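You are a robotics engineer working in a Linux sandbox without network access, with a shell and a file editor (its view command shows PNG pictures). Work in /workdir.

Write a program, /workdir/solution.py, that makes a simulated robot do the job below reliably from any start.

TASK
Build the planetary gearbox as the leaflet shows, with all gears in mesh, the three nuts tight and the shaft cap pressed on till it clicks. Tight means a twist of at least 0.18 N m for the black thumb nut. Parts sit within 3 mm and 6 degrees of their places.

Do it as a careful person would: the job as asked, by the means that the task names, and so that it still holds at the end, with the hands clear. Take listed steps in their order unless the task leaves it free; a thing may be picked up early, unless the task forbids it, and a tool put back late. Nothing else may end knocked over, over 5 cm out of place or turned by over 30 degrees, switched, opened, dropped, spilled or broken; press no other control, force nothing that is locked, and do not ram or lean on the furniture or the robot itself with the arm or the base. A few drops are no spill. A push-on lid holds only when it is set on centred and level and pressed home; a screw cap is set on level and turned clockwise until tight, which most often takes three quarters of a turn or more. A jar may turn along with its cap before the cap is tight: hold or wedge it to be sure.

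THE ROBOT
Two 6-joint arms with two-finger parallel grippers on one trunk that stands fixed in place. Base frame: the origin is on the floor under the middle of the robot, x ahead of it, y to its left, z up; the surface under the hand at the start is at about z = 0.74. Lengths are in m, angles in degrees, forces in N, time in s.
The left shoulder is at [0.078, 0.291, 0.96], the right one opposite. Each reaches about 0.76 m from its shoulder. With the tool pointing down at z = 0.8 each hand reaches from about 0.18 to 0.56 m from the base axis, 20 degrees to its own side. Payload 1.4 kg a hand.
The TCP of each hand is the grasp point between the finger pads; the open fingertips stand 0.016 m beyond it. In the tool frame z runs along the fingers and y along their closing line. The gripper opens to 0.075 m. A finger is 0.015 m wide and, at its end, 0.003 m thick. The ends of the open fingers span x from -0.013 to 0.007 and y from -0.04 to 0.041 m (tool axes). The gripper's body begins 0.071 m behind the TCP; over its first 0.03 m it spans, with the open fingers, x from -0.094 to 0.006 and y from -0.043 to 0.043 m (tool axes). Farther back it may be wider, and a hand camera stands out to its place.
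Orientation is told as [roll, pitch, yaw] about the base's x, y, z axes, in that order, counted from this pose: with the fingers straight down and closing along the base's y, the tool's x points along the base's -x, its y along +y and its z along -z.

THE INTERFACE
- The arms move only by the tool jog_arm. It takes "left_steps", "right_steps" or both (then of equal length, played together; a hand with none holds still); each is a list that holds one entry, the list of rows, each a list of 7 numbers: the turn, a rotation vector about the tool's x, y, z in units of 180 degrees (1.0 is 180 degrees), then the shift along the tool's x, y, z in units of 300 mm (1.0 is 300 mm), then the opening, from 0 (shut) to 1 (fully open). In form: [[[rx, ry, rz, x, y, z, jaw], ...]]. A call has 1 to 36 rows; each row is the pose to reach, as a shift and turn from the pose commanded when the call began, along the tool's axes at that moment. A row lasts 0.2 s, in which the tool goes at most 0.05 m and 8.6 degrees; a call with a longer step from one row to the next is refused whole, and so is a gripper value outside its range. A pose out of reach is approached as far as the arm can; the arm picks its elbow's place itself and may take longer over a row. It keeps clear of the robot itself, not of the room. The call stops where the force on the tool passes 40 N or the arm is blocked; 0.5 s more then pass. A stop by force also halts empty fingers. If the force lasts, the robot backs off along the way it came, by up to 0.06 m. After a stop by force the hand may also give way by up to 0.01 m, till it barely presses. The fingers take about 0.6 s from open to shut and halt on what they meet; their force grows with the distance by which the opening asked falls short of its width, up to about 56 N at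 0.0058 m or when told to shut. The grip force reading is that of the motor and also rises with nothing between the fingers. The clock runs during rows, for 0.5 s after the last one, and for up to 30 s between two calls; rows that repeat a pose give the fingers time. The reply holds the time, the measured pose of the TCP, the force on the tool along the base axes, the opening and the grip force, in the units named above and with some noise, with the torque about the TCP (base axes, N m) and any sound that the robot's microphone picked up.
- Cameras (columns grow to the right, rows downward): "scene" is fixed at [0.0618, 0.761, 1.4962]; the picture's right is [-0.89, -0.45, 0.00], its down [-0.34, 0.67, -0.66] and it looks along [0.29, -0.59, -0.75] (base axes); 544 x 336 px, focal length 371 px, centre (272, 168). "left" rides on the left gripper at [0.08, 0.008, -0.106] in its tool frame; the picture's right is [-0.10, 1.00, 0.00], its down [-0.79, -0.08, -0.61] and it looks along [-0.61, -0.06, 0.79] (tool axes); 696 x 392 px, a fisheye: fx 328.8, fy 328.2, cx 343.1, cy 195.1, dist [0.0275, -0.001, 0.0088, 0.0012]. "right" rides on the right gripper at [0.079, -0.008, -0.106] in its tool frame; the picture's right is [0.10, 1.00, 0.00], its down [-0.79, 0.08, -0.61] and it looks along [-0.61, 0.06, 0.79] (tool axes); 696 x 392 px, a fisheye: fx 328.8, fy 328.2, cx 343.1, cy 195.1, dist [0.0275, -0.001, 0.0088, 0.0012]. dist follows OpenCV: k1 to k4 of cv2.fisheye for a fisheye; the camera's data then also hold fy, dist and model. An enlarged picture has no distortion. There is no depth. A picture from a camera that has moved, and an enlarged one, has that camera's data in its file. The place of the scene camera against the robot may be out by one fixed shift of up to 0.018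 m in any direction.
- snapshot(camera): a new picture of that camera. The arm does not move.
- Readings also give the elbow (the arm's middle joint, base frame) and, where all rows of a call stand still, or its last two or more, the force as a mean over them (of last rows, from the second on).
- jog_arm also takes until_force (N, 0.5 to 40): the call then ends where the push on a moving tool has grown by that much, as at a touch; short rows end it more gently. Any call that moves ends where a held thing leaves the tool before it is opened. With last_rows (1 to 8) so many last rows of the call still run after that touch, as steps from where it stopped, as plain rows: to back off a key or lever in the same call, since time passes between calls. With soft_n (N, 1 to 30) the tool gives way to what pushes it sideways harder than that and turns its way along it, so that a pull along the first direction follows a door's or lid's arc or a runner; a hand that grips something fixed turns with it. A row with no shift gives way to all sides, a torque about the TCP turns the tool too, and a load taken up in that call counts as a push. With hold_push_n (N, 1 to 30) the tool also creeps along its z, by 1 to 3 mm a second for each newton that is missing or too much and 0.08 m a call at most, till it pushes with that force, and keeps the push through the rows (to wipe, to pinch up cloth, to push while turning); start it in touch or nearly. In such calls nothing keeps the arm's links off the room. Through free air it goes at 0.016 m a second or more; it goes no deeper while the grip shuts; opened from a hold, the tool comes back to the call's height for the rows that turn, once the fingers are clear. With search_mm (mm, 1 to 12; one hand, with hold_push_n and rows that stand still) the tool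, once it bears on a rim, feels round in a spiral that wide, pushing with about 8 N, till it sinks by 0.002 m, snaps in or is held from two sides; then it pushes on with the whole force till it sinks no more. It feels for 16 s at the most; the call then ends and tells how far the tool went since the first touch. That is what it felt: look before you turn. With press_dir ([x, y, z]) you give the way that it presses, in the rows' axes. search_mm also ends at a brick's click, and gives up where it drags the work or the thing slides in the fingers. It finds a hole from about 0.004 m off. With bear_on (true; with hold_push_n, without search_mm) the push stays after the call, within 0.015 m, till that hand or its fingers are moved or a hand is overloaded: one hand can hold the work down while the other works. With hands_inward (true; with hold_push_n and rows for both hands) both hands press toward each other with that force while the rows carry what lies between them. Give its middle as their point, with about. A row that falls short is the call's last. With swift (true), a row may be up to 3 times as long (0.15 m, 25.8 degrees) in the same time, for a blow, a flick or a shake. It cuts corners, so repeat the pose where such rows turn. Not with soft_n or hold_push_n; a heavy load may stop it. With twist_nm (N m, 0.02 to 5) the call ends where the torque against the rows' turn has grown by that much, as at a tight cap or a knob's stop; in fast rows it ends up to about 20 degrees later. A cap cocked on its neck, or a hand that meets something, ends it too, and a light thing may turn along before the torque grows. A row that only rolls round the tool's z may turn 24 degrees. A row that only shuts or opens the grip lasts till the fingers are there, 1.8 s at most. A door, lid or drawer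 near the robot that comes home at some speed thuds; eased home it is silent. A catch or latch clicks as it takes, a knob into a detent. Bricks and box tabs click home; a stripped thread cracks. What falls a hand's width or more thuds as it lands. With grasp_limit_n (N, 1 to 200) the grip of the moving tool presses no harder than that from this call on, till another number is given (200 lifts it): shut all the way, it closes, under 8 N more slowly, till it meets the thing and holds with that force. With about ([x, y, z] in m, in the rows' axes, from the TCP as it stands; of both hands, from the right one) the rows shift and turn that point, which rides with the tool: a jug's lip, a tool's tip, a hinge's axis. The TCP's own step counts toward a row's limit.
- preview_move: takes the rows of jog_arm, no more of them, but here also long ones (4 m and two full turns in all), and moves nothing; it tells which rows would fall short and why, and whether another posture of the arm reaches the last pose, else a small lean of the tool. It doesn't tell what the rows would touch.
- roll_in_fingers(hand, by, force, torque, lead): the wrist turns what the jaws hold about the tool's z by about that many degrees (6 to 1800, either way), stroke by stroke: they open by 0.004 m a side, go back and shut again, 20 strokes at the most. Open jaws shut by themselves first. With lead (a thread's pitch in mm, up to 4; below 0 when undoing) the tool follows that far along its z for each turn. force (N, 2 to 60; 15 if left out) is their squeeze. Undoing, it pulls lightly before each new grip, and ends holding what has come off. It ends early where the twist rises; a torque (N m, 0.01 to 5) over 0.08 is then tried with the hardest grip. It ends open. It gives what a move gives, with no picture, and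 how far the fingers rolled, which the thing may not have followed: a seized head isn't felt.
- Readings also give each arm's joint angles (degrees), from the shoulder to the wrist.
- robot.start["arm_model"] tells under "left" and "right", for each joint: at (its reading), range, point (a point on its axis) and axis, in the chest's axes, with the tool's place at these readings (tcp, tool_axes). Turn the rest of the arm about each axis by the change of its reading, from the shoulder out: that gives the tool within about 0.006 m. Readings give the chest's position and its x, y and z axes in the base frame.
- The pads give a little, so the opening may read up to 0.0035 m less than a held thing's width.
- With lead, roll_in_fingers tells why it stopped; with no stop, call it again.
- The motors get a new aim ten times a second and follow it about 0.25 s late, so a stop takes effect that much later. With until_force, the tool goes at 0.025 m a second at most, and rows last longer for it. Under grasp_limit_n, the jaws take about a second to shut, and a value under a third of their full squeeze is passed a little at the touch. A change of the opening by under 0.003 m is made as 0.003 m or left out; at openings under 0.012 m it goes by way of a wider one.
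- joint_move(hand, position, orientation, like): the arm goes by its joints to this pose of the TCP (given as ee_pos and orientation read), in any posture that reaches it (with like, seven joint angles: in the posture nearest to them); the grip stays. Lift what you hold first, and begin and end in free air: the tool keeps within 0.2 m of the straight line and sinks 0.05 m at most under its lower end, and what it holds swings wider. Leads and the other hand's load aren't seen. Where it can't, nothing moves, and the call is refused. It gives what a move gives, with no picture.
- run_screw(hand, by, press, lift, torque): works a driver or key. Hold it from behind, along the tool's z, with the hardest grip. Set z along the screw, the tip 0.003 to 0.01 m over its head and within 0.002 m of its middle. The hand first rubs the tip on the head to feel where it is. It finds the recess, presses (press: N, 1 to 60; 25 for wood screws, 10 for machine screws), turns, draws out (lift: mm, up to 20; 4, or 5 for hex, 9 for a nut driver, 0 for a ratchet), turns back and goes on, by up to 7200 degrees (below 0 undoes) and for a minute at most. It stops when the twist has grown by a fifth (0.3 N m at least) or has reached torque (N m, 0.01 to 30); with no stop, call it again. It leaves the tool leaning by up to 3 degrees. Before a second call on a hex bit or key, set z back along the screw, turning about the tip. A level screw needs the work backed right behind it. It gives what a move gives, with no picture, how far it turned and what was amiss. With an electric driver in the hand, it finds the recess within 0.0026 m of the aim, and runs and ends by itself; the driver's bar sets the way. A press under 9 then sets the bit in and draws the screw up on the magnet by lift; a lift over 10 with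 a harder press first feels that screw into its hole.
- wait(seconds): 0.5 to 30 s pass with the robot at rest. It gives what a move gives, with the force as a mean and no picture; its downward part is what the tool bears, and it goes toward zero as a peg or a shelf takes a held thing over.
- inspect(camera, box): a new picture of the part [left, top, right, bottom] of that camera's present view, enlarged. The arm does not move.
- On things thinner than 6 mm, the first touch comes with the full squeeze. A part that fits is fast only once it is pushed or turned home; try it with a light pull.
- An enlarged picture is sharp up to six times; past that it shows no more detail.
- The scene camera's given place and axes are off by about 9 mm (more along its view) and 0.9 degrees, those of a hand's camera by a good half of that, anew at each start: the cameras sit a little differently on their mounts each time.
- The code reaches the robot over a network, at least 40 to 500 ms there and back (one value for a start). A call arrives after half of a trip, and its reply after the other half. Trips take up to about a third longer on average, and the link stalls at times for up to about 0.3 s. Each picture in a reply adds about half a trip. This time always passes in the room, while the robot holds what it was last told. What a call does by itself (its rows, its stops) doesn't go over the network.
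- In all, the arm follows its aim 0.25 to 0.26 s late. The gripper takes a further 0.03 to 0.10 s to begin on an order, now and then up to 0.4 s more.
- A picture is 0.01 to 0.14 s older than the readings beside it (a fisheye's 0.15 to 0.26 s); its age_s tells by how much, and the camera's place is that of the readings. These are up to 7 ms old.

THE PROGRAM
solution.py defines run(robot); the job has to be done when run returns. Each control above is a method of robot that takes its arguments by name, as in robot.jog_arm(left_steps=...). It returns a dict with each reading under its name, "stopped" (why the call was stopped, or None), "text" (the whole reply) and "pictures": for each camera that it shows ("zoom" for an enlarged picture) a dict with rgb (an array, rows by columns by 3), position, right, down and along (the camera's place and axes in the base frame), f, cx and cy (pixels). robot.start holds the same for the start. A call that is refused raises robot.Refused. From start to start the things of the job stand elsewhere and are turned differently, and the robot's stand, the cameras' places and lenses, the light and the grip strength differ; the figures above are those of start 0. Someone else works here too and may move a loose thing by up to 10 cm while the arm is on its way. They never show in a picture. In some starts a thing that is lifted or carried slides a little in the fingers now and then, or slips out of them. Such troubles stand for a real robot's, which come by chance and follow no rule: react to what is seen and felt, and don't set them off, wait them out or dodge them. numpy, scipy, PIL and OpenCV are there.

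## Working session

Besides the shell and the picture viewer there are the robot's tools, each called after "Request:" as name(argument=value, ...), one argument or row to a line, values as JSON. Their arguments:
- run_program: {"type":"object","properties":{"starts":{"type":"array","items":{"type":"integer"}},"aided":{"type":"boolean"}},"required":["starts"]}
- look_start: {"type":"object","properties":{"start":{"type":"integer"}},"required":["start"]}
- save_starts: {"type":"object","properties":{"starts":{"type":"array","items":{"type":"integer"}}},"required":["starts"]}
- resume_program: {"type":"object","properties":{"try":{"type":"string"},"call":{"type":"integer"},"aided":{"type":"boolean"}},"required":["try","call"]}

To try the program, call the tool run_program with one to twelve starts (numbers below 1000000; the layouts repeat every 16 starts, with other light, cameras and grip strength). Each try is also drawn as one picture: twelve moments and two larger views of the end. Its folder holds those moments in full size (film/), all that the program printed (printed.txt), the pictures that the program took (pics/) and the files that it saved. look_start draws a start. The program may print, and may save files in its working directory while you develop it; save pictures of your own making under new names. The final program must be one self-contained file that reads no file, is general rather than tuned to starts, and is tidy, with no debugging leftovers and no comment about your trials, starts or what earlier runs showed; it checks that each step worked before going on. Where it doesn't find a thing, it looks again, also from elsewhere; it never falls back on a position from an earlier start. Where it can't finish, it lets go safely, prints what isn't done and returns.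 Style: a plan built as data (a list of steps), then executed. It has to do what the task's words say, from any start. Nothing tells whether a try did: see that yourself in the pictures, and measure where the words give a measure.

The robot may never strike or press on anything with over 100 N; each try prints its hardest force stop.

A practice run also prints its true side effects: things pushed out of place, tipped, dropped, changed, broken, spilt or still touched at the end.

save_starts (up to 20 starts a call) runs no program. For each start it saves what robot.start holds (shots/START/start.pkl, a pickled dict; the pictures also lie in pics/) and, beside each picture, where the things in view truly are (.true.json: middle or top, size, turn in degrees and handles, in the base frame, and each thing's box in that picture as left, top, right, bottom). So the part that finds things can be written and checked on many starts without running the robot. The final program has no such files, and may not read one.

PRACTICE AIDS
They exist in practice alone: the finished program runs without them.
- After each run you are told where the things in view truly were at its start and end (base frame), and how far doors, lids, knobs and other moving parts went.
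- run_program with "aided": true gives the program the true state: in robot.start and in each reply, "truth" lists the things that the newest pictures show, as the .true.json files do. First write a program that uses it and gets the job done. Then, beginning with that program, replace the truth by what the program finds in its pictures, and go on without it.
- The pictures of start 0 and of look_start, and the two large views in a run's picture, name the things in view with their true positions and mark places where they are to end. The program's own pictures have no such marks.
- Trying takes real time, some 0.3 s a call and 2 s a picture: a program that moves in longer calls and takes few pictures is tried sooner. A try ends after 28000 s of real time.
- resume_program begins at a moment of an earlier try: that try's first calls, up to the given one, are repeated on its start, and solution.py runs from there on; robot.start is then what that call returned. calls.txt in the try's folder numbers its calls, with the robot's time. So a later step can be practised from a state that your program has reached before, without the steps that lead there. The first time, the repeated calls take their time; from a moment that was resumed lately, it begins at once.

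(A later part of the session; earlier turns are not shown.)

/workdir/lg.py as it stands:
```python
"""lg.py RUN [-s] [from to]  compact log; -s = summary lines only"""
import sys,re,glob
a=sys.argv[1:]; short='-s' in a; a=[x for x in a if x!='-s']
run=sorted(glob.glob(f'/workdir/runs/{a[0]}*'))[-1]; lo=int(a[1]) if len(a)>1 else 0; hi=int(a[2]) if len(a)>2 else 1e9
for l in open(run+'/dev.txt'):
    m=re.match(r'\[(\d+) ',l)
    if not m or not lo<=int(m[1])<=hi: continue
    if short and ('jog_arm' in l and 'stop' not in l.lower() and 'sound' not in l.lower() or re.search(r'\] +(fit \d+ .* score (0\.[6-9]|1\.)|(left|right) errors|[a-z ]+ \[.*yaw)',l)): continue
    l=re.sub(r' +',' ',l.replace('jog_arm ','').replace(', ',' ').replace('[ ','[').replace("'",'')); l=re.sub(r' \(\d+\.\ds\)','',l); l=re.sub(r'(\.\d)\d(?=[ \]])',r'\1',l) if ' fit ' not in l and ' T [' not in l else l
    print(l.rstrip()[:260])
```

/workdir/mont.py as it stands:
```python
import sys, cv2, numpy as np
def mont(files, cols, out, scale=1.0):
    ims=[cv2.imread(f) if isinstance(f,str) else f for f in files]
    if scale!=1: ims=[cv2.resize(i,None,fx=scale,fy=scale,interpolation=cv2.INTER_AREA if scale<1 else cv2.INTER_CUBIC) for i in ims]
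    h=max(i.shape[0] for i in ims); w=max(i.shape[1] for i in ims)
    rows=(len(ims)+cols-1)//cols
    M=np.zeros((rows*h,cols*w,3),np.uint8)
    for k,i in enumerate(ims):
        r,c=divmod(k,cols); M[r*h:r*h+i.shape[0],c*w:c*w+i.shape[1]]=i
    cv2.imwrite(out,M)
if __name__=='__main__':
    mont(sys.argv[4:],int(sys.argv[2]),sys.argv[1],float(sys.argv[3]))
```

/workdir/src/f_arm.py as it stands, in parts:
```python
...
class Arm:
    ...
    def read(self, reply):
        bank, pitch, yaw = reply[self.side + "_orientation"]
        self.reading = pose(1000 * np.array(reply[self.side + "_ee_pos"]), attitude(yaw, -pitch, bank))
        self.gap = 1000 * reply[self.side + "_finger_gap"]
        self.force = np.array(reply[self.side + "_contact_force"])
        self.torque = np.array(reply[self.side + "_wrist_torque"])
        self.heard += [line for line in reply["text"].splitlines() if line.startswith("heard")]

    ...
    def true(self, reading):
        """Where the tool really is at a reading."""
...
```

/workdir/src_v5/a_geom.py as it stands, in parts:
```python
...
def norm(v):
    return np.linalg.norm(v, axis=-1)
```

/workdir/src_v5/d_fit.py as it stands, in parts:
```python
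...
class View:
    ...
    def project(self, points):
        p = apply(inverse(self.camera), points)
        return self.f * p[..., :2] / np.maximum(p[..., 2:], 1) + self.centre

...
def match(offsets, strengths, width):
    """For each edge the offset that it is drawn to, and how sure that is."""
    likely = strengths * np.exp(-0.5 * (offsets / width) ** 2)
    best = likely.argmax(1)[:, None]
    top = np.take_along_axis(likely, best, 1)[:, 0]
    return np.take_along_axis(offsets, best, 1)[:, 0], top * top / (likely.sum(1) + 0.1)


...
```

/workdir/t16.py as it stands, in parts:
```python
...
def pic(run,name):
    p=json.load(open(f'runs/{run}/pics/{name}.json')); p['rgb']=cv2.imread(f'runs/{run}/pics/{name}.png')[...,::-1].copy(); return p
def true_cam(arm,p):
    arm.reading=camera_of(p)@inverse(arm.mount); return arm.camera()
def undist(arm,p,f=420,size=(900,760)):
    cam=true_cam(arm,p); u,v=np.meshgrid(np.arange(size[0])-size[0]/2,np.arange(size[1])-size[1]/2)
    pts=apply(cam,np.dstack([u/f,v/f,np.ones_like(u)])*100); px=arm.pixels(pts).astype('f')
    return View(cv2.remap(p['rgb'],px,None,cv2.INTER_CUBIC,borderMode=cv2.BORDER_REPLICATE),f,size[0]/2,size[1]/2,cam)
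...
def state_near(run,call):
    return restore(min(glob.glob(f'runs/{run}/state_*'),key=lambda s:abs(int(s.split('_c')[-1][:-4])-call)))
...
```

```bash
cd /workdir && python lg.py 036_start75 339 346 | grep -vE ' crept|colour|errors| lag |fit .* (base|yellow)' | cut -c1-250; echo; python lg.py 036_start75 488 502 | grep -E 'miss|TROUBLE|WAY|left|right' | cut -c1-220; echo; python lg.py 036_start74 184 215 | grep -vE ' crept|errors| lag ' | cut -c1-200 | head -32
```

```text
[339 730s] fit 277 l planet score 0.72 n 383 d [0.07 -0.1 0.03 -0.11 -0.27 -0.08] at [301.48 66.89 825.27] yaw 12.7
[339 730s] miss [0.0 -0.8 1.1 -0.3 -0.0 -0.2]
[340 730s] fit 280 l planet score 0.71 n 384 d [0.08 -0.11 -0.03 -0.07 -0.18 -0.05] at [301.48 66.95 825.15] yaw 12.7
[340 730s] miss [0.1 -0.8 11.0 -0.4 -0.1 -0.2]
[341 734s] left 6 [301.9 56.5 847.7] [-3.0 -21.5 -27.2] F [-1.1 0.4 1.8] T [0.0 0.0 -0.02] gap 14.4 54.2
[342 734s] fit 283 l planet score 0.72 n 383 d [-0.08 0.05 0.13 -0.09 -0.13 -0.07] at [300.61 67.35 815.69] yaw 12.9
[342 734s] miss [-0.5 -0.5 1.4 -0.2 0.1 -0.5]
[343 737s] left 9 {until_force: 28} [302.2 56.2 832.6] [-3.0 -21.3 -26.8] F [-0.6 0.5 1.0] T [0.01 0.01 -0.05] gap 14.4 53.6
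[343 737s] lower 10.0 [-0.3 -0.3 -0.5 -0.0 0.1 -0.0]
[344 737s] fit 286 l planet score 0.63 n 213 d [-0.06 -0.1 0.05 -0.44 0.11 0.41] at [300.66 67.35 800.56] yaw 13.7
[344 737s] fit 287 l planet score 0.63 n 214 d [-0.45 0.03 0.35 -0.96 0.39 1.76] at [300.26 67.38 800.86] yaw 15.1
[344 737s] fit 288 l planet score 0.62 n 215 d [2.14 -2.19 0.56 -9.98 -9.77 1.71] at [300.01 67.6 801.01] yaw 15.0
[344 737s] fit 289 l planet score 0.60 n 217 d [-1.81 1.26 0.4 1.94 5.49 -0.08] at [301.98 66.45 800.6 ] yaw 13.1
[344 737s] fit 290 l planet score 0.77 n 150 d [4.64 -3.65 -6.19 6.75 9.11 0.18] at [296.49 70.17 794.57] yaw 13.5
[344 737s] entered [-4.0 3.6 -6.2 24.9 30.4 1.5]
[345 740s] left 8 {until_force: 28} [293.4 60. 832.2] [-3.3 -39.3 -26.8] F [4.7 -4.4 -3.1] T [0.22 0.24 0.01] gap 14.4 54.1 left hand out of reach approached as far as the arm can: row 4 (row 4: the arm would meet the robots body; short by 0.003 m an
[345 740s] TROUBLE Trouble("a pose is out of the arms reach")
[345 740s] STEP 12 an upper planet 1
[346 743s] left 8 [292.6 61.2 898.2] [-3.0 -39.6 -27.0] F [2.7 -0.8 -5.7] T [0.08 0.14 -0.05] gap 14.4 53.8

[488 1148s] left 9 [461.8 371.6 855.1] [0.6 -21.8 -41.9] F [-2.5 -0.4 0.0] T [0.0 -0.01 0.0] gap 14.6 53.6 stops so far: 1 the hardest at 56 N
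[489 1148s] miss [-0.6 -0.5 0.1 -0.1 0.3 -0.3]
[490 1148s] miss [-0.5 -0.3 10.3 -0.1 0.4 -0.3]
[491 1154s] left 6 [463. 370.3 847.9] [0.6 -22.1 -41.9] F [-2.2 0.2 7.5] T [-0.04 0.06 -0.03] gap 14.6 54.2 stops so far: 1 the hardest at 56 N
[492 1154s] miss [-0.8 -2.7 3.7 -0.5 0.5 -0.4]
[493 1159s] left 6 [463.4 370.6 847.5] [0.9 -22.1 -41.8] F [-0.9 -0.4 12.7] T [-0.08 -0.02 -0.04] gap 14.6 54.3 stops so far: 1 the hardest at 56 N
[494 1159s] miss [-0.4 -3.2 3.6 -0.7 0.2 -0.4]
[495 1165s] left 6 [463.6 371. 846.3] [1.3 -22.1 -41.6] F [-5.4 -0.4 14.4] T [-0.31 -0.02 -0.06] gap 14.6 54.2 stops so far: 1 the hardest at 56 N
[496 1165s] miss [0. -3.1 2.7 -0.9 -0.0 -0.0]
[497 1170s] left 6 [462.5 373. 844.1] [1.2 -21.6 -41.2] F [-2.5 -0.1 14.1] T [-0.25 -0.03 -0.04] gap 14.6 53.7 stops so far: 1 the hardest at 56 N
[498 1170s] miss [0.5 -3.4 1.6 -9.0 -0.2 -0.9]
[499 1175s] left 7 [462.4 373.2 840.3] [1.5 -12.2 -40.4] F [-1.2 -0.6 11.1] T [-0.23 -0.16 -0.03] gap 14.6 54.4 stops so far: 1 the hardest at 56 N
[499 1175s] TROUBLE Trouble("the planet cant be lined up with its seat")
[500 1178s] left 7 [459.5 375.1 883.1] [1.4 -10.9 -40.3] F [-0.6 0.2 -1.7] T [-0.01 -0.01 -0.03] gap 14.6 54.0 stops so far: 1 the hardest at 56 N
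[501 1183s] left 22 [283.5 -113.6 890.4] [-0.4 -22.3 -89.0] F [-1.9 3.7 -0.7] T [-0.02 -0.02 0.03] gap 14.6 54.0 stops so far: 1 the hardest at 56 N
[502 1185s] left 6 [281.4 -115. 791.7] [-0.6 -22.6 -89.0] F [-0.3 1.2 1.2] T [0.06 -0.02 0.0] gap 14.6 54.2 stops so far: 1 the hardest at 56 N

[184 376s] left 17 [432.4 441.6 813.9] [2.3 -8.9 -27.7] F [-0.6 0.5 0.3] T [0.01 -0.02 0.0] gap 20.6 0.0
[185 376s] fit 131 l ring score 0.90 n 928 d [0.52 -0.54 -0.4 -0.09 -0.01 -0.17] at [410.25 392.23 742.84] yaw -26.5
[186 379s] left 9 {until_force: 30} [431.8 441. 773.7] [1.9 -8.7 -27.6] F [-0.9 0.6 1.7] T [0.02 0.04 -0.01] gap 20.6 0.2
[187 380s] left 1 [432. 441.1 773.6] [2.0 -8.7 -28.0] F [-0.2 -0.1 0.7] T [0.02 0.02 0.03] gap 6.0 54.8
[188 383s] left 14 [430.8 441.6 905.7] [1.9 -8.6 -28.0] F [-0.7 -0.8 -2.1] T [0.06 -0.05 -0.02] gap 0.0 41.8 stopped in row 13 (left hand): the held thing left the tool; the commanded pose is now the 
[188 383s] TROUBLE Trouble(the ring has slipped from the fingers)
[188 383s] STEP 6 the lower ring gear 1
[189 384s] left 1 [431. 441.6 904.8] [1.9 -8.5 -28.1] F [-0.8 0.4 0.1] T [0.01 -0.02 0.03] gap 8.0 0.0
[190 388s] left 15 [409.4 39. 899.5] [1.8 -0.9 -37.6] F [-4.1 2.7 -1.4] T [-0.06 -0.01 -0.03] gap 8.0 0.1
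[191 388s] fit 132 l base score 0.85 n 1628 d [-0.33 -0.13 -0.04 -0.07 0.08 -0.08] at [410.62 46.37 739.45] yaw -6.0
[192 392s] left 13 [335.1 382.1 955.3] [2.8 -9.6 3.2] F [-1.0 -0.2 -0.5] T [-0.01 -0.03 0.04] gap 8.0 0.0
[194 395s] left 7 [285.1 462.3 955.6] [2.4 -9.6 8.0] F [1.2 0.9 -1.0] T [0.03 0.01 -0.01] gap 8.0 0.0
[196 398s] left 9 [446.1 406.9 954.8] [2.0 -10.0 2.8] F [-2.7 -0.6 -1.0] T [-0.03 -0.01 -0.03] gap 8.0 0.0
[198 402s] left 11 [288. 266.9 954.8] [1.8 -10.7 -3.3] F [3.3 -0.1 0.6] T [-0.01 -0.01 -0.02] gap 8.0 0.1
[200 405s] left 8 [242.4 410.3 967.7] [1.9 5.2 8.0] F [-3.2 -0.6 -1.6] T [0.01 -0.04 0.02] gap 8.0 0.1
[202 408s] left 11 [386.1 578.6 955.1] [2.5 -9.2 9.6] F [-2.6 -1.9 0.1] T [0.03 0.02 0.01] gap 8.0 0.0
[204 413s] left 15 [506.9 197.3 955.8] [1.9 -10.9 -4.8] F [-5.7 0.7 -2.0] T [-0.01 0.01 -0.04] gap 8.0 0.0
[206 416s] left 8 [368.5 113.3 954.9] [1.5 -10.7 -9.5] F [3.4 -1.9 0.7] T [0.0 0.03 -0.05] gap 8.0 0.0
[208 419s] left 7 [247.4 135.9 967.5] [1.4 3.5 -13.3] F [2.2 -1.5 0.9] T [0.03 0.01 -0.01] gap 8.0 0.1
[210 422s] left 11 [266.2 442.2 965.8] [2.3 -0.3 28.9] F [-3.2 -2.7 -1.4] T [0.0 0.03 0.01] gap 8.0 0.1
[211 426s] right 14 [306.8 -55.1 956.5] [1.3 -9.9 10.6] F [-0.4 -0.3 -1.1] T [0.0 0.01 0.0] gap 75.0 0.1
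[213 429s] right 10 [491.5 -33.9 939.2] [1.4 -20.2 6.9] F [3.6 1.7 1.1] T [0.01 0.0 -0.02] gap 75.0 0.0
[215 429s] fit 133 r ring score 0.24 n 971 d [27.82 7.92 8.89 0.13 -0.26 -18.08] at [808.87 50.05 751.39] yaw -44.5
```

```bash
cd /workdir && ls runs/036_start74/pics | grep -E '^(19[0-9]|20[0-9])_.*png' | tr '\n' ' '; python lg.py 036_start69 430 532 | grep -E 'TROUBLE|WAY|bridge score|stopped' | cut -c1-190; ls runs/036_start69/fits | grep bridge | tr '\n' ' '
```

```text
193_zoom.png 195_zoom.png 197_zoom.png 202_zoom.png 204_zoom.png [430 1138s] fit 359 r bridge score 0.93 n 571 d [0.26 -0.62 -0.01 -0.04 -0.03 -0.11] at [540.28 -193.27 742.32] yaw 6.1
[433 1148s] right 14 [516.4 -234.9 887.4] [3.7 -27.8 62.7] F [2.0 -0.7 1.0] T [-0.04 0.01 0.02] gap 0.0 44.5 stopped in row 12 (right hand): the held thing left the tool; the commanded pose 
[433 1148s] TROUBLE Trouble(the bridge has slipped from the fingers)
[442 1168s] fit 361 r bridge score 0.54 n 697 d [-0.07 2.42 5.25 -0.22 0.15 -0.75] at [519.66 -235.63 747.75] yaw 5.4
[445 1172s] fit 362 r bridge score 0.55 n 695 d [-0.62 2.42 6. -0.24 0.12 -0.67] at [519.08 -234.32 748.5 ] yaw 5.4
[454 1190s] fit 363 r bridge score 0.47 n 689 d [2.49 3.49 4.32 -0.22 0.12 0.33] at [521.17 -235.97 746.82] yaw 6.4
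[457 1197s] fit 364 r bridge score 0.48 n 690 d [2.66 0.13 -3.28 -0.28 0.19 -1.09] at [523.35 -231.73 739.22] yaw 5.0
[482 1248s] fit 365 r bridge score 0.54 n 676 d [3.5 0.39 -0.09 -0.1 0.23 -0.78] at [522.21 -236.74 742.41] yaw 5.3
[485 1253s] fit 366 r bridge score 0.55 n 696 d [-0.18 2.06 6.05 -0.23 0.12 -0.86] at [519.56 -236.13 748.55] yaw 5.2
[485 1253s] fit 367 r bridge score 0.55 n 696 d [0.01 -0.01 6.04 -0.23 0.11 -0. ] at [519.56 -236.14 748.54] yaw 5.2
[485 1253s] WAY (right 28 33) cost 4.2 None
[487 1263s] fit 368 r bridge score 0.42 n 590 d [-0.68 4.13 -1.25 -0.33 0.25 -0.16] at [518.4 -231.83 746.96] yaw 5.1
[487 1263s] fit 369 r bridge score 0.47 n 622 d [-1.95 6.28 0.67 -0.53 0.65 0.05] at [516.95 -229.81 748.88] yaw 5.3
[489 1269s] fit 370 r bridge score 0.65 n 647 d [0.46 -0.56 -1.81 -0.16 0.16 -0.26] at [519.96 -236.4 746.41] yaw 5.0
[489 1269s] fit 371 r bridge score 0.65 n 647 d [0.53 -0.63 -2.09 -0.18 0.25 -0.35] at [520.04 -236.47 746.13] yaw 4.9
[489 1269s] TROUBLE Trouble("the bridge isnt seen where it was")
[492 1277s] WAY (right 28 33) cost 4.3 None
[495 1289s] fit 373 r bridge score 0.45 n 581 d [-0.38 1.13 -1.26 -0.04 0.33 -0.39] at [519.43 -234.96 745.86] yaw 4.7
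[495 1289s] fit 374 r bridge score 0.48 n 619 d [-2.18 4.59 1.11 -0.66 0.46 -0.07] at [517.34 -231.66 748.22] yaw 5.0
[497 1295s] fit 375 r bridge score 0.63 n 648 d [0.36 -0.2 -0.82 -0.12 0.12 -0.1 ] at [520.29 -236.22 746.31] yaw 5.0
[497 1295s] fit 376 r bridge score 0.64 n 648 d [0.47 -0.28 -1.19 -0.14 0.24 -0.19] at [520.4 -236.29 745.94] yaw 4.9
[497 1295s] TROUBLE Trouble("the bridge isnt seen where it was")
[500 1304s] WAY (right 28 33) cost 4.3 None
[503 1316s] fit 378 r bridge score 0.43 n 584 d [-0.77 2.96 -0.88 -0.3 0.19 -0.07] at [519.12 -233.16 745.91] yaw 5.0
[503 1316s] fit 379 r bridge score 0.48 n 615 d [-2.34 5.59 1.3 -0.63 0.35 0.18] at [517.33 -230.67 748.07] yaw 5.2
[505 1321s] fit 380 r bridge score 0.64 n 649 d [-0.19 -0.05 -0.69 -0.1 0.19 -0.07] at [519.96 -236.1 746.11] yaw 5.0
[505 1321s] fit 381 r bridge score 0.65 n 649 d [-0.14 -0.12 -0.9 -0.13 0.26 -0.16] at [520.02 -236.18 745.9 ] yaw 4.9
[505 1321s] TROUBLE Trouble("the bridge isnt seen where it was")
[508 1330s] WAY (right 28 33) cost 4.3 None
[511 1342s] fit 383 r bridge score 0.44 n 581 d [-0.69 1.32 -0.29 -0.34 0.07 -0.19] at [519.39 -234.73 746.31] yaw 4.8
[511 1342s] fit 384 r bridge score 0.48 n 611 d [-1.89 3.13 1.35 -0.76 0.35 -0.13] at [518.04 -233.03 747.94] yaw 4.9
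[513 1348s] fit 385 r bridge score 0.65 n 648 d [0.44 -0.07 -0.48 -0.11 0.08 -0.09] at [520.64 -236.03 746.12] yaw 4.9
[513 1348s] fit 386 r bridge score 0.68 n 649 d [0.53 -0.15 -0.85 -0.14 0.23 -0.19] at [520.73 -236.1 745.75] yaw 4.8
[513 1348s] TROUBLE Trouble("the bridge isnt seen where it was")
[516 1356s] WAY (right 28 33) cost 4.3 None
[520 1368s] fit 388 r bridge score 0.44 n 580 d [-0.59 1.68 -0.75 0.03 0.2 -0.19] at [519.61 -234.32 745.69] yaw 4.8
[520 1368s] fit 389 r bridge score 0.49 n 618 d [-2.31 4.95 1.47 -0.69 0.31 0.13] at [517.63 -231.19 747.9 ] yaw 5.1
[522 1375s] fit 390 r bridge score 0.66 n 648 d [-0.16 -0.3 -0.62 -0.13 0.17 -0.07] at [520.21 -236.26 745.84] yaw 4.9
[522 1375s] fit 391 r bridge score 0.68 n 647 d [-0.09 -0.38 -0.86 -0.15 0.24 -0.15] at [520.29 -236.33 745.6 ] yaw 4.8
[522 1375s] TROUBLE Trouble("the bridge isnt seen where it was")
[525 1384s] WAY (right 28 33) cost 4.4 None
[528 1395s] fit 393 r bridge score 0.45 n 585 d [-0.48 1.56 -0.53 -0.15 0.11 -0.15] at [519.79 -234.44 745.76] yaw 4.8
[528 1395s] fit 394 r bridge score 0.51 n 614 d [-2.03 3.98 1.42 -0.72 0.26 -0.09] at [518.04 -232.14 747.71] yaw 4.9
0002_c16_bridge_0.98.jpg 0003_c16_bridge_0.98.jpg 0020_c26_bridge_0.95.jpg 0022_c28_bridge_0.95.jpg 0023_c30_bridge_0.96.jpg 0025_c33_bridge_0.84.jpg 0359_c430_bridge_0.93.jpg 0361_c442_bridge_0.54.jpg 0362_c445_bridge_0.55.jpg 0363_c454_bridge_0.47.jpg 0364_c457_bridge_0.48.jpg 0365_c482_bridge_0.54.jpg 0366_c485_bridge_0.55.jpg 0367_c485_bridge_0.55.jpg 0368_c487_bridge_0.42.jpg 0369_c487_bridge_0.47.jpg 0370_c489_bridge_0.65.jpg 0371_c489_bridge_0.65.jpg 0373_c495_bridge_0.45.jpg 0374_c495_bridge_0.48.jpg 0375_c497_bridge_0.63.jpg 0376_c497_bridge_0.64.jpg 0378_c503_bridge_0.43.jpg 0379_c503_bridge_0.48.jpg 0380_c505_bridge_0.64.jpg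 0381_c505_bridge_0.65.jpg 0383_c511_bridge_0.44.jpg 0384_c511_bridge_0.48.jpg 0385_c513_bridge_0.65.jpg 0386_c513_bridge_0.68.jpg 0388_c520_bridge_0.44.jpg 0389_c520_bridge_0.49.jpg 0390_c522_bridge_0.66.jpg 0391_c522_bridge_0.68.jpg 0393_c528_bridge_0.45.jpg 0394_c528_bridge_0.51.jpg 0396_c533_bridge_0.89.jpg 0398_c535_bridge_0.87.jpg 0400_c537_bridge_0.90.jpg 0402_c540_bridge_0.91.jpg 0404_c542_bridge_0.91.jpg 0406_c544_bridge_0.89.jpg 0408_c548_bridge_0.89.jpg 
```

```bash
cd /workdir && cat > t44.py <<'E'
from t16 import *
ims=[]
run='036_start74'; shop=state_near(run,188)
names=sorted((os.path.basename(f)[:-5] for f in glob.glob(f'runs/{run}/pics/*_left.json')),key=lambda n:int(n.split('_')[0]))
names=[n for n in names if int(n.split('_')[0])>120][:3]; print(names)
for n in names[::2]:
    v=undist(shop.left,pic(run,n),600,(1000,800)); q=v.project(np.array([450,410,760.])).astype(int)
    im=np.pad(v.rgb,((250,250),(250,250),(0,0)))[q[1]:q[1]+500,q[0]:q[0]+500,::-1]; ims.append((255*(im/255)**.7).astype(np.uint8))
ims.append(cv2.resize(cv2.imread('runs/036_start69/fits/0371_c489_bridge_0.65.jpg'),(500,500)))
mont(ims,3,'v/m.png',0.9)
E
python t44.py
```

```text
['138_left', '230_left', '232_left']Traceback (most recent call last):
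  File "/workdir/t44.py", line 10, in <module>
    mont(ims,3,'v/m.png',0.9)
    ~~~~^^^^^^^^^^^^^^^^^^^^^
  File "/workdir/mont.py", line 4, in mont
    if scale!=1: ims=[cv2.resize(i,None,fx=scale,fy=scale,interpolation=cv2.INTER_AREA if scale<1 else cv2.INTER_CUBIC) for i in ims]
                      ~~~~~~~~~~^^^^^^^^^^^^^^^^^^^^^^^^^^^^^^^^^^^^^^^^^^^^^^^^^^^^^^^^^^^^^^^^^^^^^^^^^^^^^^^^^^^^^^^
cv2.error: OpenCV(4.12.0) /io/opencv/modules/imgproc/src/resize.cpp:4208: error: (-215:Assertion failed) !ssize.empty() in function 'resize'
```

View /workdir/v/m.png

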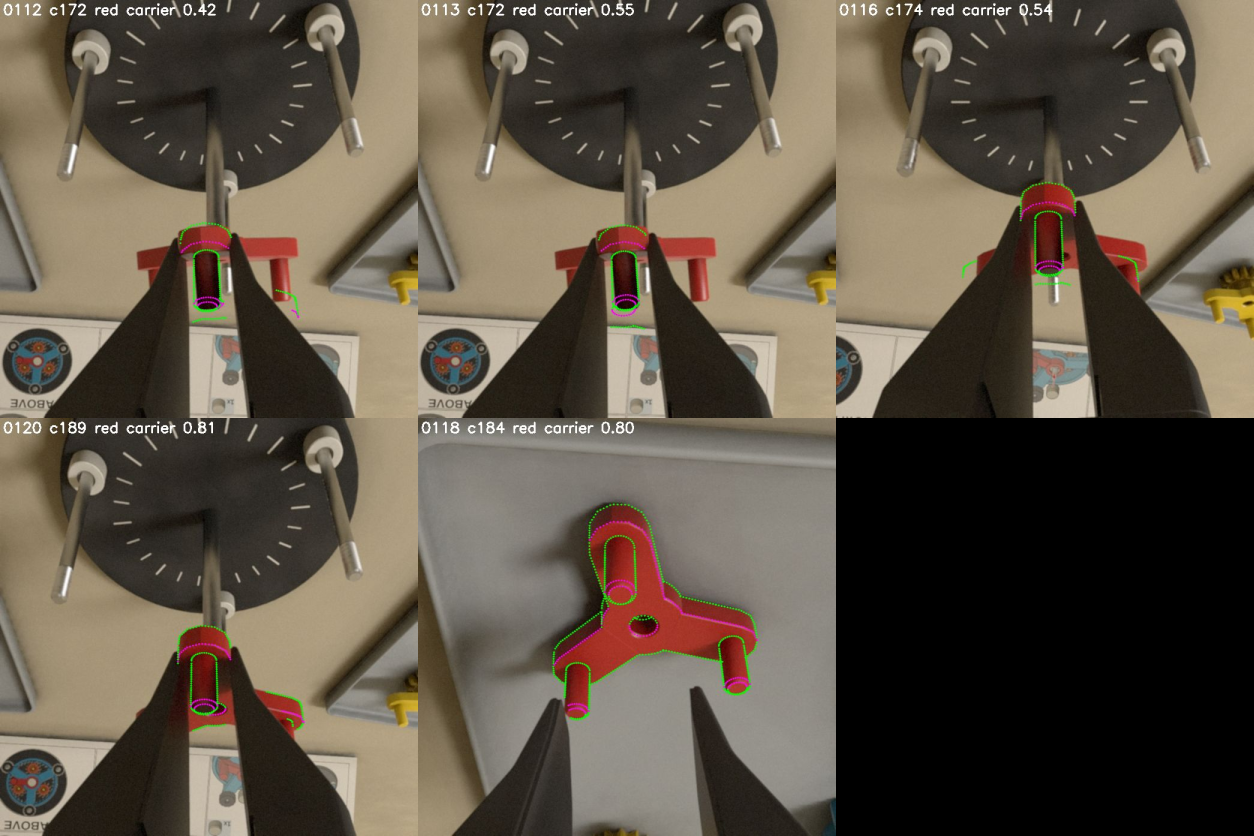

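```bash
cd /workdir && cat >> t16.py <<'E'
def snaps_of(run):
    calls=[int(l.split()[0]) for l in open(f'runs/{run}/calls.txt') if l.split()[-1:]==['snapshot']]
    names=sorted((os.path.basename(f)[:-5] for f in glob.glob(f'runs/{run}/pics/*_[lr]*t.json') if not os.path.basename(f).startswith('000')),key=lambda n:int(n.split('_')[0]))
    return dict(zip(calls,names)) if len(calls)==len(names) else (calls,names)
E
cat > t44.py <<'E'
from t16 import *
ims=[]
run='036_start74'; shop=state_near(run,188); S=snaps_of(run); print(type(S), list(S.items())[8:14] if type(S)==dict else [len(x) for x in S])
names=sorted((os.path.basename(f)[:-5] for f in glob.glob(f'runs/{run}/pics/*_left.json')),key=lambda n:int(n.split('_')[0]))
for n in [n for n in names if int(n.split('_')[0])>140][:60]:
    p=pic(run,n); cam=true_cam(shop.left,p)
    if norm(cam[:2,3]-(380,420))>110: continue
    v=undist(shop.left,p,600,(1000,800)); q=v.project(np.array([450,410,760.])).astype(int); print(n,cam[:3,3])
    im=np.pad(v.rgb,((250,250),(250,250),(0,0)))[q[1]:q[1]+500,q[0]:q[0]+500,::-1]; ims.append((255*(im/255)**.7).astype(np.uint8))
    if len(ims)==2: break
ims.append(cv2.resize(cv2.imread('runs/036_start69/fits/0371_c489_bridge_0.65.jpg'),(500,500)))
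mont(ims,3,'v/m2.png',0.9)
E
python t44.py
```

```text
<class 'dict'> [(78, '098_right'), (83, '105_left'), (87, '109_right'), (90, '113_left'), (92, '115_left'), (94, '117_left')]
234_left [ 352.05  406.69 1043.25]
401_left [ 353.27  408.33 1045.2 ]
```

View /workdir/v/m2.png

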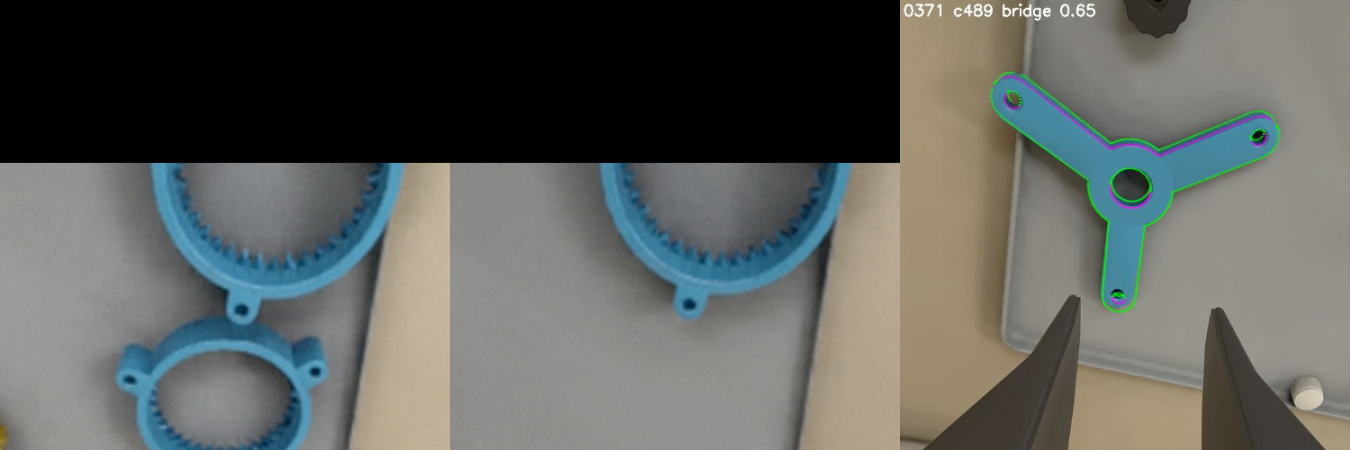

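```bash
cd /workdir && python lg.py 036_start66 729 772 | grep -E 'TROUBLE|WAY|cap score|stopped|right [0-9]|left [0-9]' | cut -c1-200 | head -24; grep -E "^\[[0-9]+ [0-9]+s\]   cap " runs/036_start66/dev.txt | head -1 | cut -c1-70; python - <<'E'
import json,glob
for lay in range(16):
    for cam in ('scene','right','left'):
        for t in json.load(open(f'/workdir/shots/{lay}/pics/000_{cam}.true.json'))['things']:
            if lay in (2,) and cam=='right' and not any(k in t['name'] for k in ('gear','spacer','carrier')): print(lay,cam,t['name'],t.get('centre'),t.get('size'),t.get('yaw'))
E
```

```text
[729 1639s] right 1 [312.9 90. 865.4] [3.2 -16.6 8.0] F [0.9 0.4 0.6] T [-0.01 0.01 -0.03] gap 22.0 0.1
[730 1641s] right 5 [314.6 88.1 893.5] [3.1 -16.5 8.0] F [0.3 1.1 -1.1] T [-0.02 0.01 -0.04] gap 22.0 0.1
[731 1641s] WAY (left 28 34) cost 2.2 None
[732 1647s] right 17 [272.1 -443.9 969.5] [-2.6 -3.4 -31.6] F [-2.6 1.5 0.1] T [0.02 0.03 -0.04] gap 22.0 0.1
[733 1651s] left 19 [629.4 261.1 835.3] [1.6 -33.4 -14.1] F [5.8 -0.5 0.4] T [-0.05 -0.01 -0.01] gap 34.6 0.0 stops so far: 1 the hardest at 40 N | stopped in row 18 (left hand): the force on the tool
[733 1651s] TROUBLE Trouble(the arm was stopped on its way)
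[734 1653s] left 8 [629.5 260.6 896.6] [1.5 -33.5 -14.1] F [-2.6 0.5 -1.6] T [0.0 -0.01 -0.01] gap 34.6 0.1 stops so far: 1 the hardest at 40 N
[735 1656s] left 10 [338.3 85. 898.3] [-1.6 7.6 -34.7] F [-1.5 0.7 0.2] T [-0.03 0.0 0.01] gap 34.6 0.1 stops so far: 1 the hardest at 40 N
[736 1656s] WAY (left 28 34) cost 2.2 None
[737 1661s] left 18 [635.1 252.2 811.2] [-3.2 -32.7 18.2] F [6.3 -0.8 -0.2] T [-0.02 -0.03 0.04] gap 34.2 0.0 stops so far: 2 the hardest at 40 N | stopped in row 18 (left hand): the force on the tool
[737 1661s] TROUBLE Trouble(the arm was stopped on its way)
[738 1664s] left 10 [633.3 251.8 895.6] [-3.1 -32.7 18.1] F [4.7 -1.2 0.2] T [-0.02 0.03 0.0] gap 34.6 0.1 stops so far: 2 the hardest at 40 N
[739 1667s] left 12 [342.8 85.6 889.9] [-1.3 7.2 -34.4] F [3.0 -1.6 0.0] T [0.02 0.04 0.05] gap 34.6 0.0 stops so far: 2 the hardest at 40 N
[740 1667s] WAY (left 28 34) cost 3.5 None
[741 1673s] left 17 [621.9 260.8 798.1] [1.8 -30.2 -44.1] F [0.3 0.3 0.7] T [0.01 0.02 -0.02] gap 34.6 0.1 stops so far: 2 the hardest at 40 N
[742 1673s] fit 481 l cap score 0.34 n 335 d [7.79 0.45 -2.13 0.01 -0.12 0.51] at [626.58 259.13 737.02] yaw 1.7
[742 1673s] fit 482 l cap score 0.43 n 338 d [23.31 12.44 -2. -0. 0.01 -2.01] at [641.83 271.45 737.13] yaw -0.8
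[743 1676s] left 12 [573.7 249.5 897.3] [-0.9 -17.9 -4.0] F [1.1 0.2 1.0] T [0.0 -0.05 0.0] gap 34.6 0.0 stops so far: 2 the hardest at 40 N
[744 1676s] fit 483 l cap score 0.12 n 346 d [3.96 -0.02 -4.75 0.01 -0.03 0.01] at [622.75 258.58 734.4 ] yaw 1.2
[744 1676s] fit 484 l cap score 0.30 n 345 d [20.64 -12.43 4.14 0.23 -0.04 5.7 ] at [639.7 246.53 743.28] yaw 6.9
[745 1681s] left 14 [564.8 149.4 902.5] [-3.7 -30.0 57.7] F [-6.8 3.9 -2.8] T [-0.04 -0.03 -0.02] gap 34.6 0.2 stops so far: 2 the hardest at 40 N
[746 1681s] fit 485 l cap score 0.14 n 340 d [4.6 4.55 -4.83 -0. -0.02 0.07] at [623.3 263.16 734.32] yaw 1.3
[746 1681s] fit 486 l cap score 0.31 n 343 d [31.03 6.28 -5.66 -0.06 0.09 0.19] at [649.68 265.46 733.47] yaw 1.4
[747 1686s] left 22 [570.6 348. 912. ] [2.3 -25.8 -64.7] F [5.6 0.8 0.2] T [0.01 0.01 0.01] gap 34.6 0.0 stops so far: 2 the hardest at 40 N
[107 182s]   cap [619.19 259.54 739.37] yaw 1.3 [4.93 4.44 2.23 0.2  0
2 right crank handle [0.44, -0.076, 0.76] [0.058, 0.03, 0.032] -70.0
```

```bash
cd /workdir && python - <<'E'
import cv2,numpy as np
from mont import mont
ims=[cv2.resize(cv2.imread(f'shots/{l}/pics/000_scene.png')[20:230,130:470],None,fx=1.4,fy=1.4,interpolation=cv2.INTER_CUBIC) for l in (2,8,14)]
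mont(ims,3,'v/m.png',1)
E
```

```text
(no output)
```

View /workdir/v/m.png

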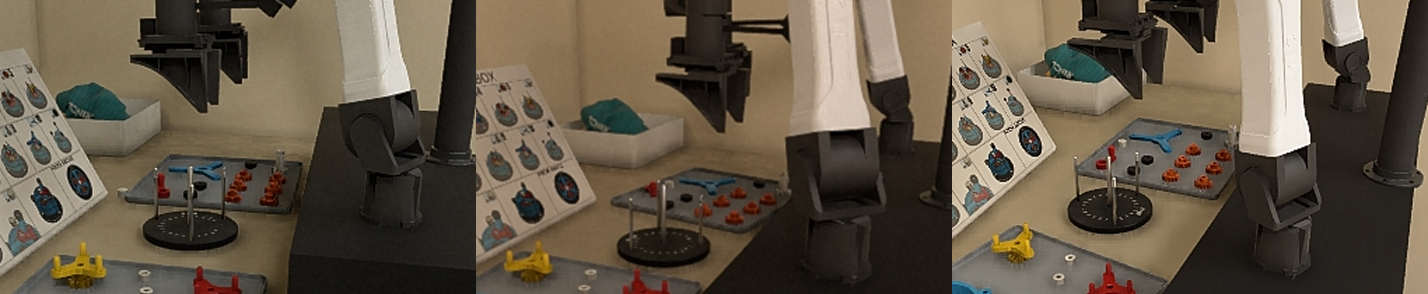

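```bash
cd /workdir && grep -B3 -A1 -m2 -E "cap score 0.[5-9]" runs/036_start66/dev.txt | grep -v crept | cut -c1-170; cat > t45.py <<'E'
import re,glob,collections,numpy as np
acc=collections.defaultdict(list); rej=collections.defaultdict(list)
for f in sorted(glob.glob('runs/03[356]_*/dev.txt')):
    L=open(f).read().split('\n'); run=f[5:16]
    for i,l in enumerate(L):
        if '] colour ' in l:
            m=re.match(r'\[(\d+) \d+s\] fit (\d+) (\w) (.*) score ([\d.]+) n (\d+) d \[(.*)\] at \[(.*)\]',L[i+1])
            if m and m[1]==l[1:].split()[0]: acc[m[4]].append((float(m[5]),run,m[2],l.split('colour')[1],m[8].split()))
for k,v in acc.items():
    v.sort(); print(k,len(v),np.percentile([x[0] for x in v],[5,50]),[(x[0],x[1][-2:],x[2]) for x in v[:5]])
print([x for x in acc['cap'][:4]])
E
python t45.py; ls runs/036_start66/fits | grep cap | head -12 | tr '\n' ' '
```

```text
[48 74s] fit 37 l yellow carrier score 0.83 n 907 d [-0.    0.   -0.2  -0.    0.01  0.  ] at [428.39 323.97 742.3 ] yaw 44.3 (1.2s)
[49 74s] fit 38 l spacer score 0.95 n 242 d [ 0.54 -1.01 -0.5  -0.1  -0.08 -1.59] at [314.28 388.64 742.  ] yaw -1.6 (0.2s)
[49 74s] fit 39 l cap score 0.79 n 377 d [ 12.51   0.1  -45.13  -0.02  -0.65 -19.53] at [325.94 389.72 697.37] yaw -19.5 (0.3s)
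[49 74s] colour white 37 0.22 1.56
[49 74s] fit 40 l spacer score 0.95 n 242 d [ 0.    0.   -0.5  -0.09 -0.08 -0.07] at [314.28 388.64 742.  ] yaw -1.7 (0.2s)
[50 74s] fit 41 l spacer score 0.92 n 235 d [-0.87  1.46 -0.41 -0.23 -0.29  2.56] at [353.21 291.82 742.09] yaw 2.6 (0.6s)
[50 74s] fit 42 l cap score 0.66 n 357 d [ 16.13 -11.93 -42.1    0.02   0.03 -30.66] at [369.72 278.82 700.4 ] yaw -30.7 (0.6s)
[50 74s] colour white 38 0.22 1.34
bridge 35 [0.9  0.93] [(0.55, '69', '367'), (0.9, '24', '3'), (0.9, '56', '3'), (0.9, '63', '3'), (0.9, '74', '82')]
sun 34 [0.7665 0.8   ] [(0.75, '73', '24'), (0.76, '66', '75'), (0.77, '55', '80'), (0.78, '27', '77'), (0.78, '50', '71')]
planet 209 [0.73 0.78] [(0.71, '36', '18'), (0.71, '55', '13'), (0.72, '34', '126'), (0.72, '37', '7'), (0.72, '62', '7')]
nut 102 [0.79 0.82] [(0.78, '55', '9'), (0.78, '66', '18'), (0.79, '23', '12'), (0.79, '34', '12'), (0.79, '34', '16')]
cap 37 [0.614 0.77 ] [(0.47, '25', '63'), (0.47, '73', '71'), (0.65, '29', '86'), (0.66, '66', '63'), (0.67, '58', '93')]
ring 73 [0.79 0.88] [(0.54, '74', '422'), (0.75, '55', '36'), (0.78, '71', '39'), (0.79, '37', '39'), (0.79, '55', '38')]
yellow carrier 36 [0.76 0.8 ] [(0.75, '24', '47'), (0.76, '54', '46'), (0.76, '76', '43'), (0.77, '37', '41'), (0.77, '65', '52')]
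red carrier 35 [0.697 0.78 ] [(0.67, '51', '56'), (0.69, '50', '66'), (0.7, '61', '47'), (0.7, '66', '70'), (0.71, '75', '44')]
spacer 103 [0.87 0.93] [(0.84, '70', '80'), (0.85, '55', '49'), (0.85, '55', '53'), (0.86, '54', '75'), (0.86, '55', '51')]
base 35 [0.73 0.82] [(0.73, '37', '64'), (0.73, '55', '66'), (0.73, '75', '305'), (0.77, '26', '78'), (0.78, '24', '66')]
crank 34 [0.82 0.85] [(0.78, '37', '68'), (0.82, '63', '66'), (0.82, '70', '6'), (0.83, '28', '62'), (0.83, '54', '6')]
[(0.47, '033_start25', '63', ' white 55 0.06 0.73', ['688.27', '22.01', '737.9']), (0.47, '036_start73', '71', ' white 37 0.30 0.75', ['671.4', '26.84', '747.7']), (0.65, '033_start29', '86', ' white 33 0.20 1.19', ['649.39', '-237.67', '742.08']), (0.66, '036_start66', '63', ' white 38 0.26 0.64', ['628.55', '263.', '729.45'])]
0039_c49_cap_0.79.jpg 0042_c50_cap_0.66.jpg 0045_c51_cap_0.73.jpg 0047_c52_cap_0.46.jpg 0059_c76_cap_0.37.jpg 0061_c77_cap_0.30.jpg 0062_c78_cap_0.66.jpg 0063_c78_cap_0.66.jpg 0481_c742_cap_0.34.jpg 0482_c742_cap_0.43.jpg 0483_c744_cap_0.12.jpg 0484_c744_cap_0.30.jpg 
```

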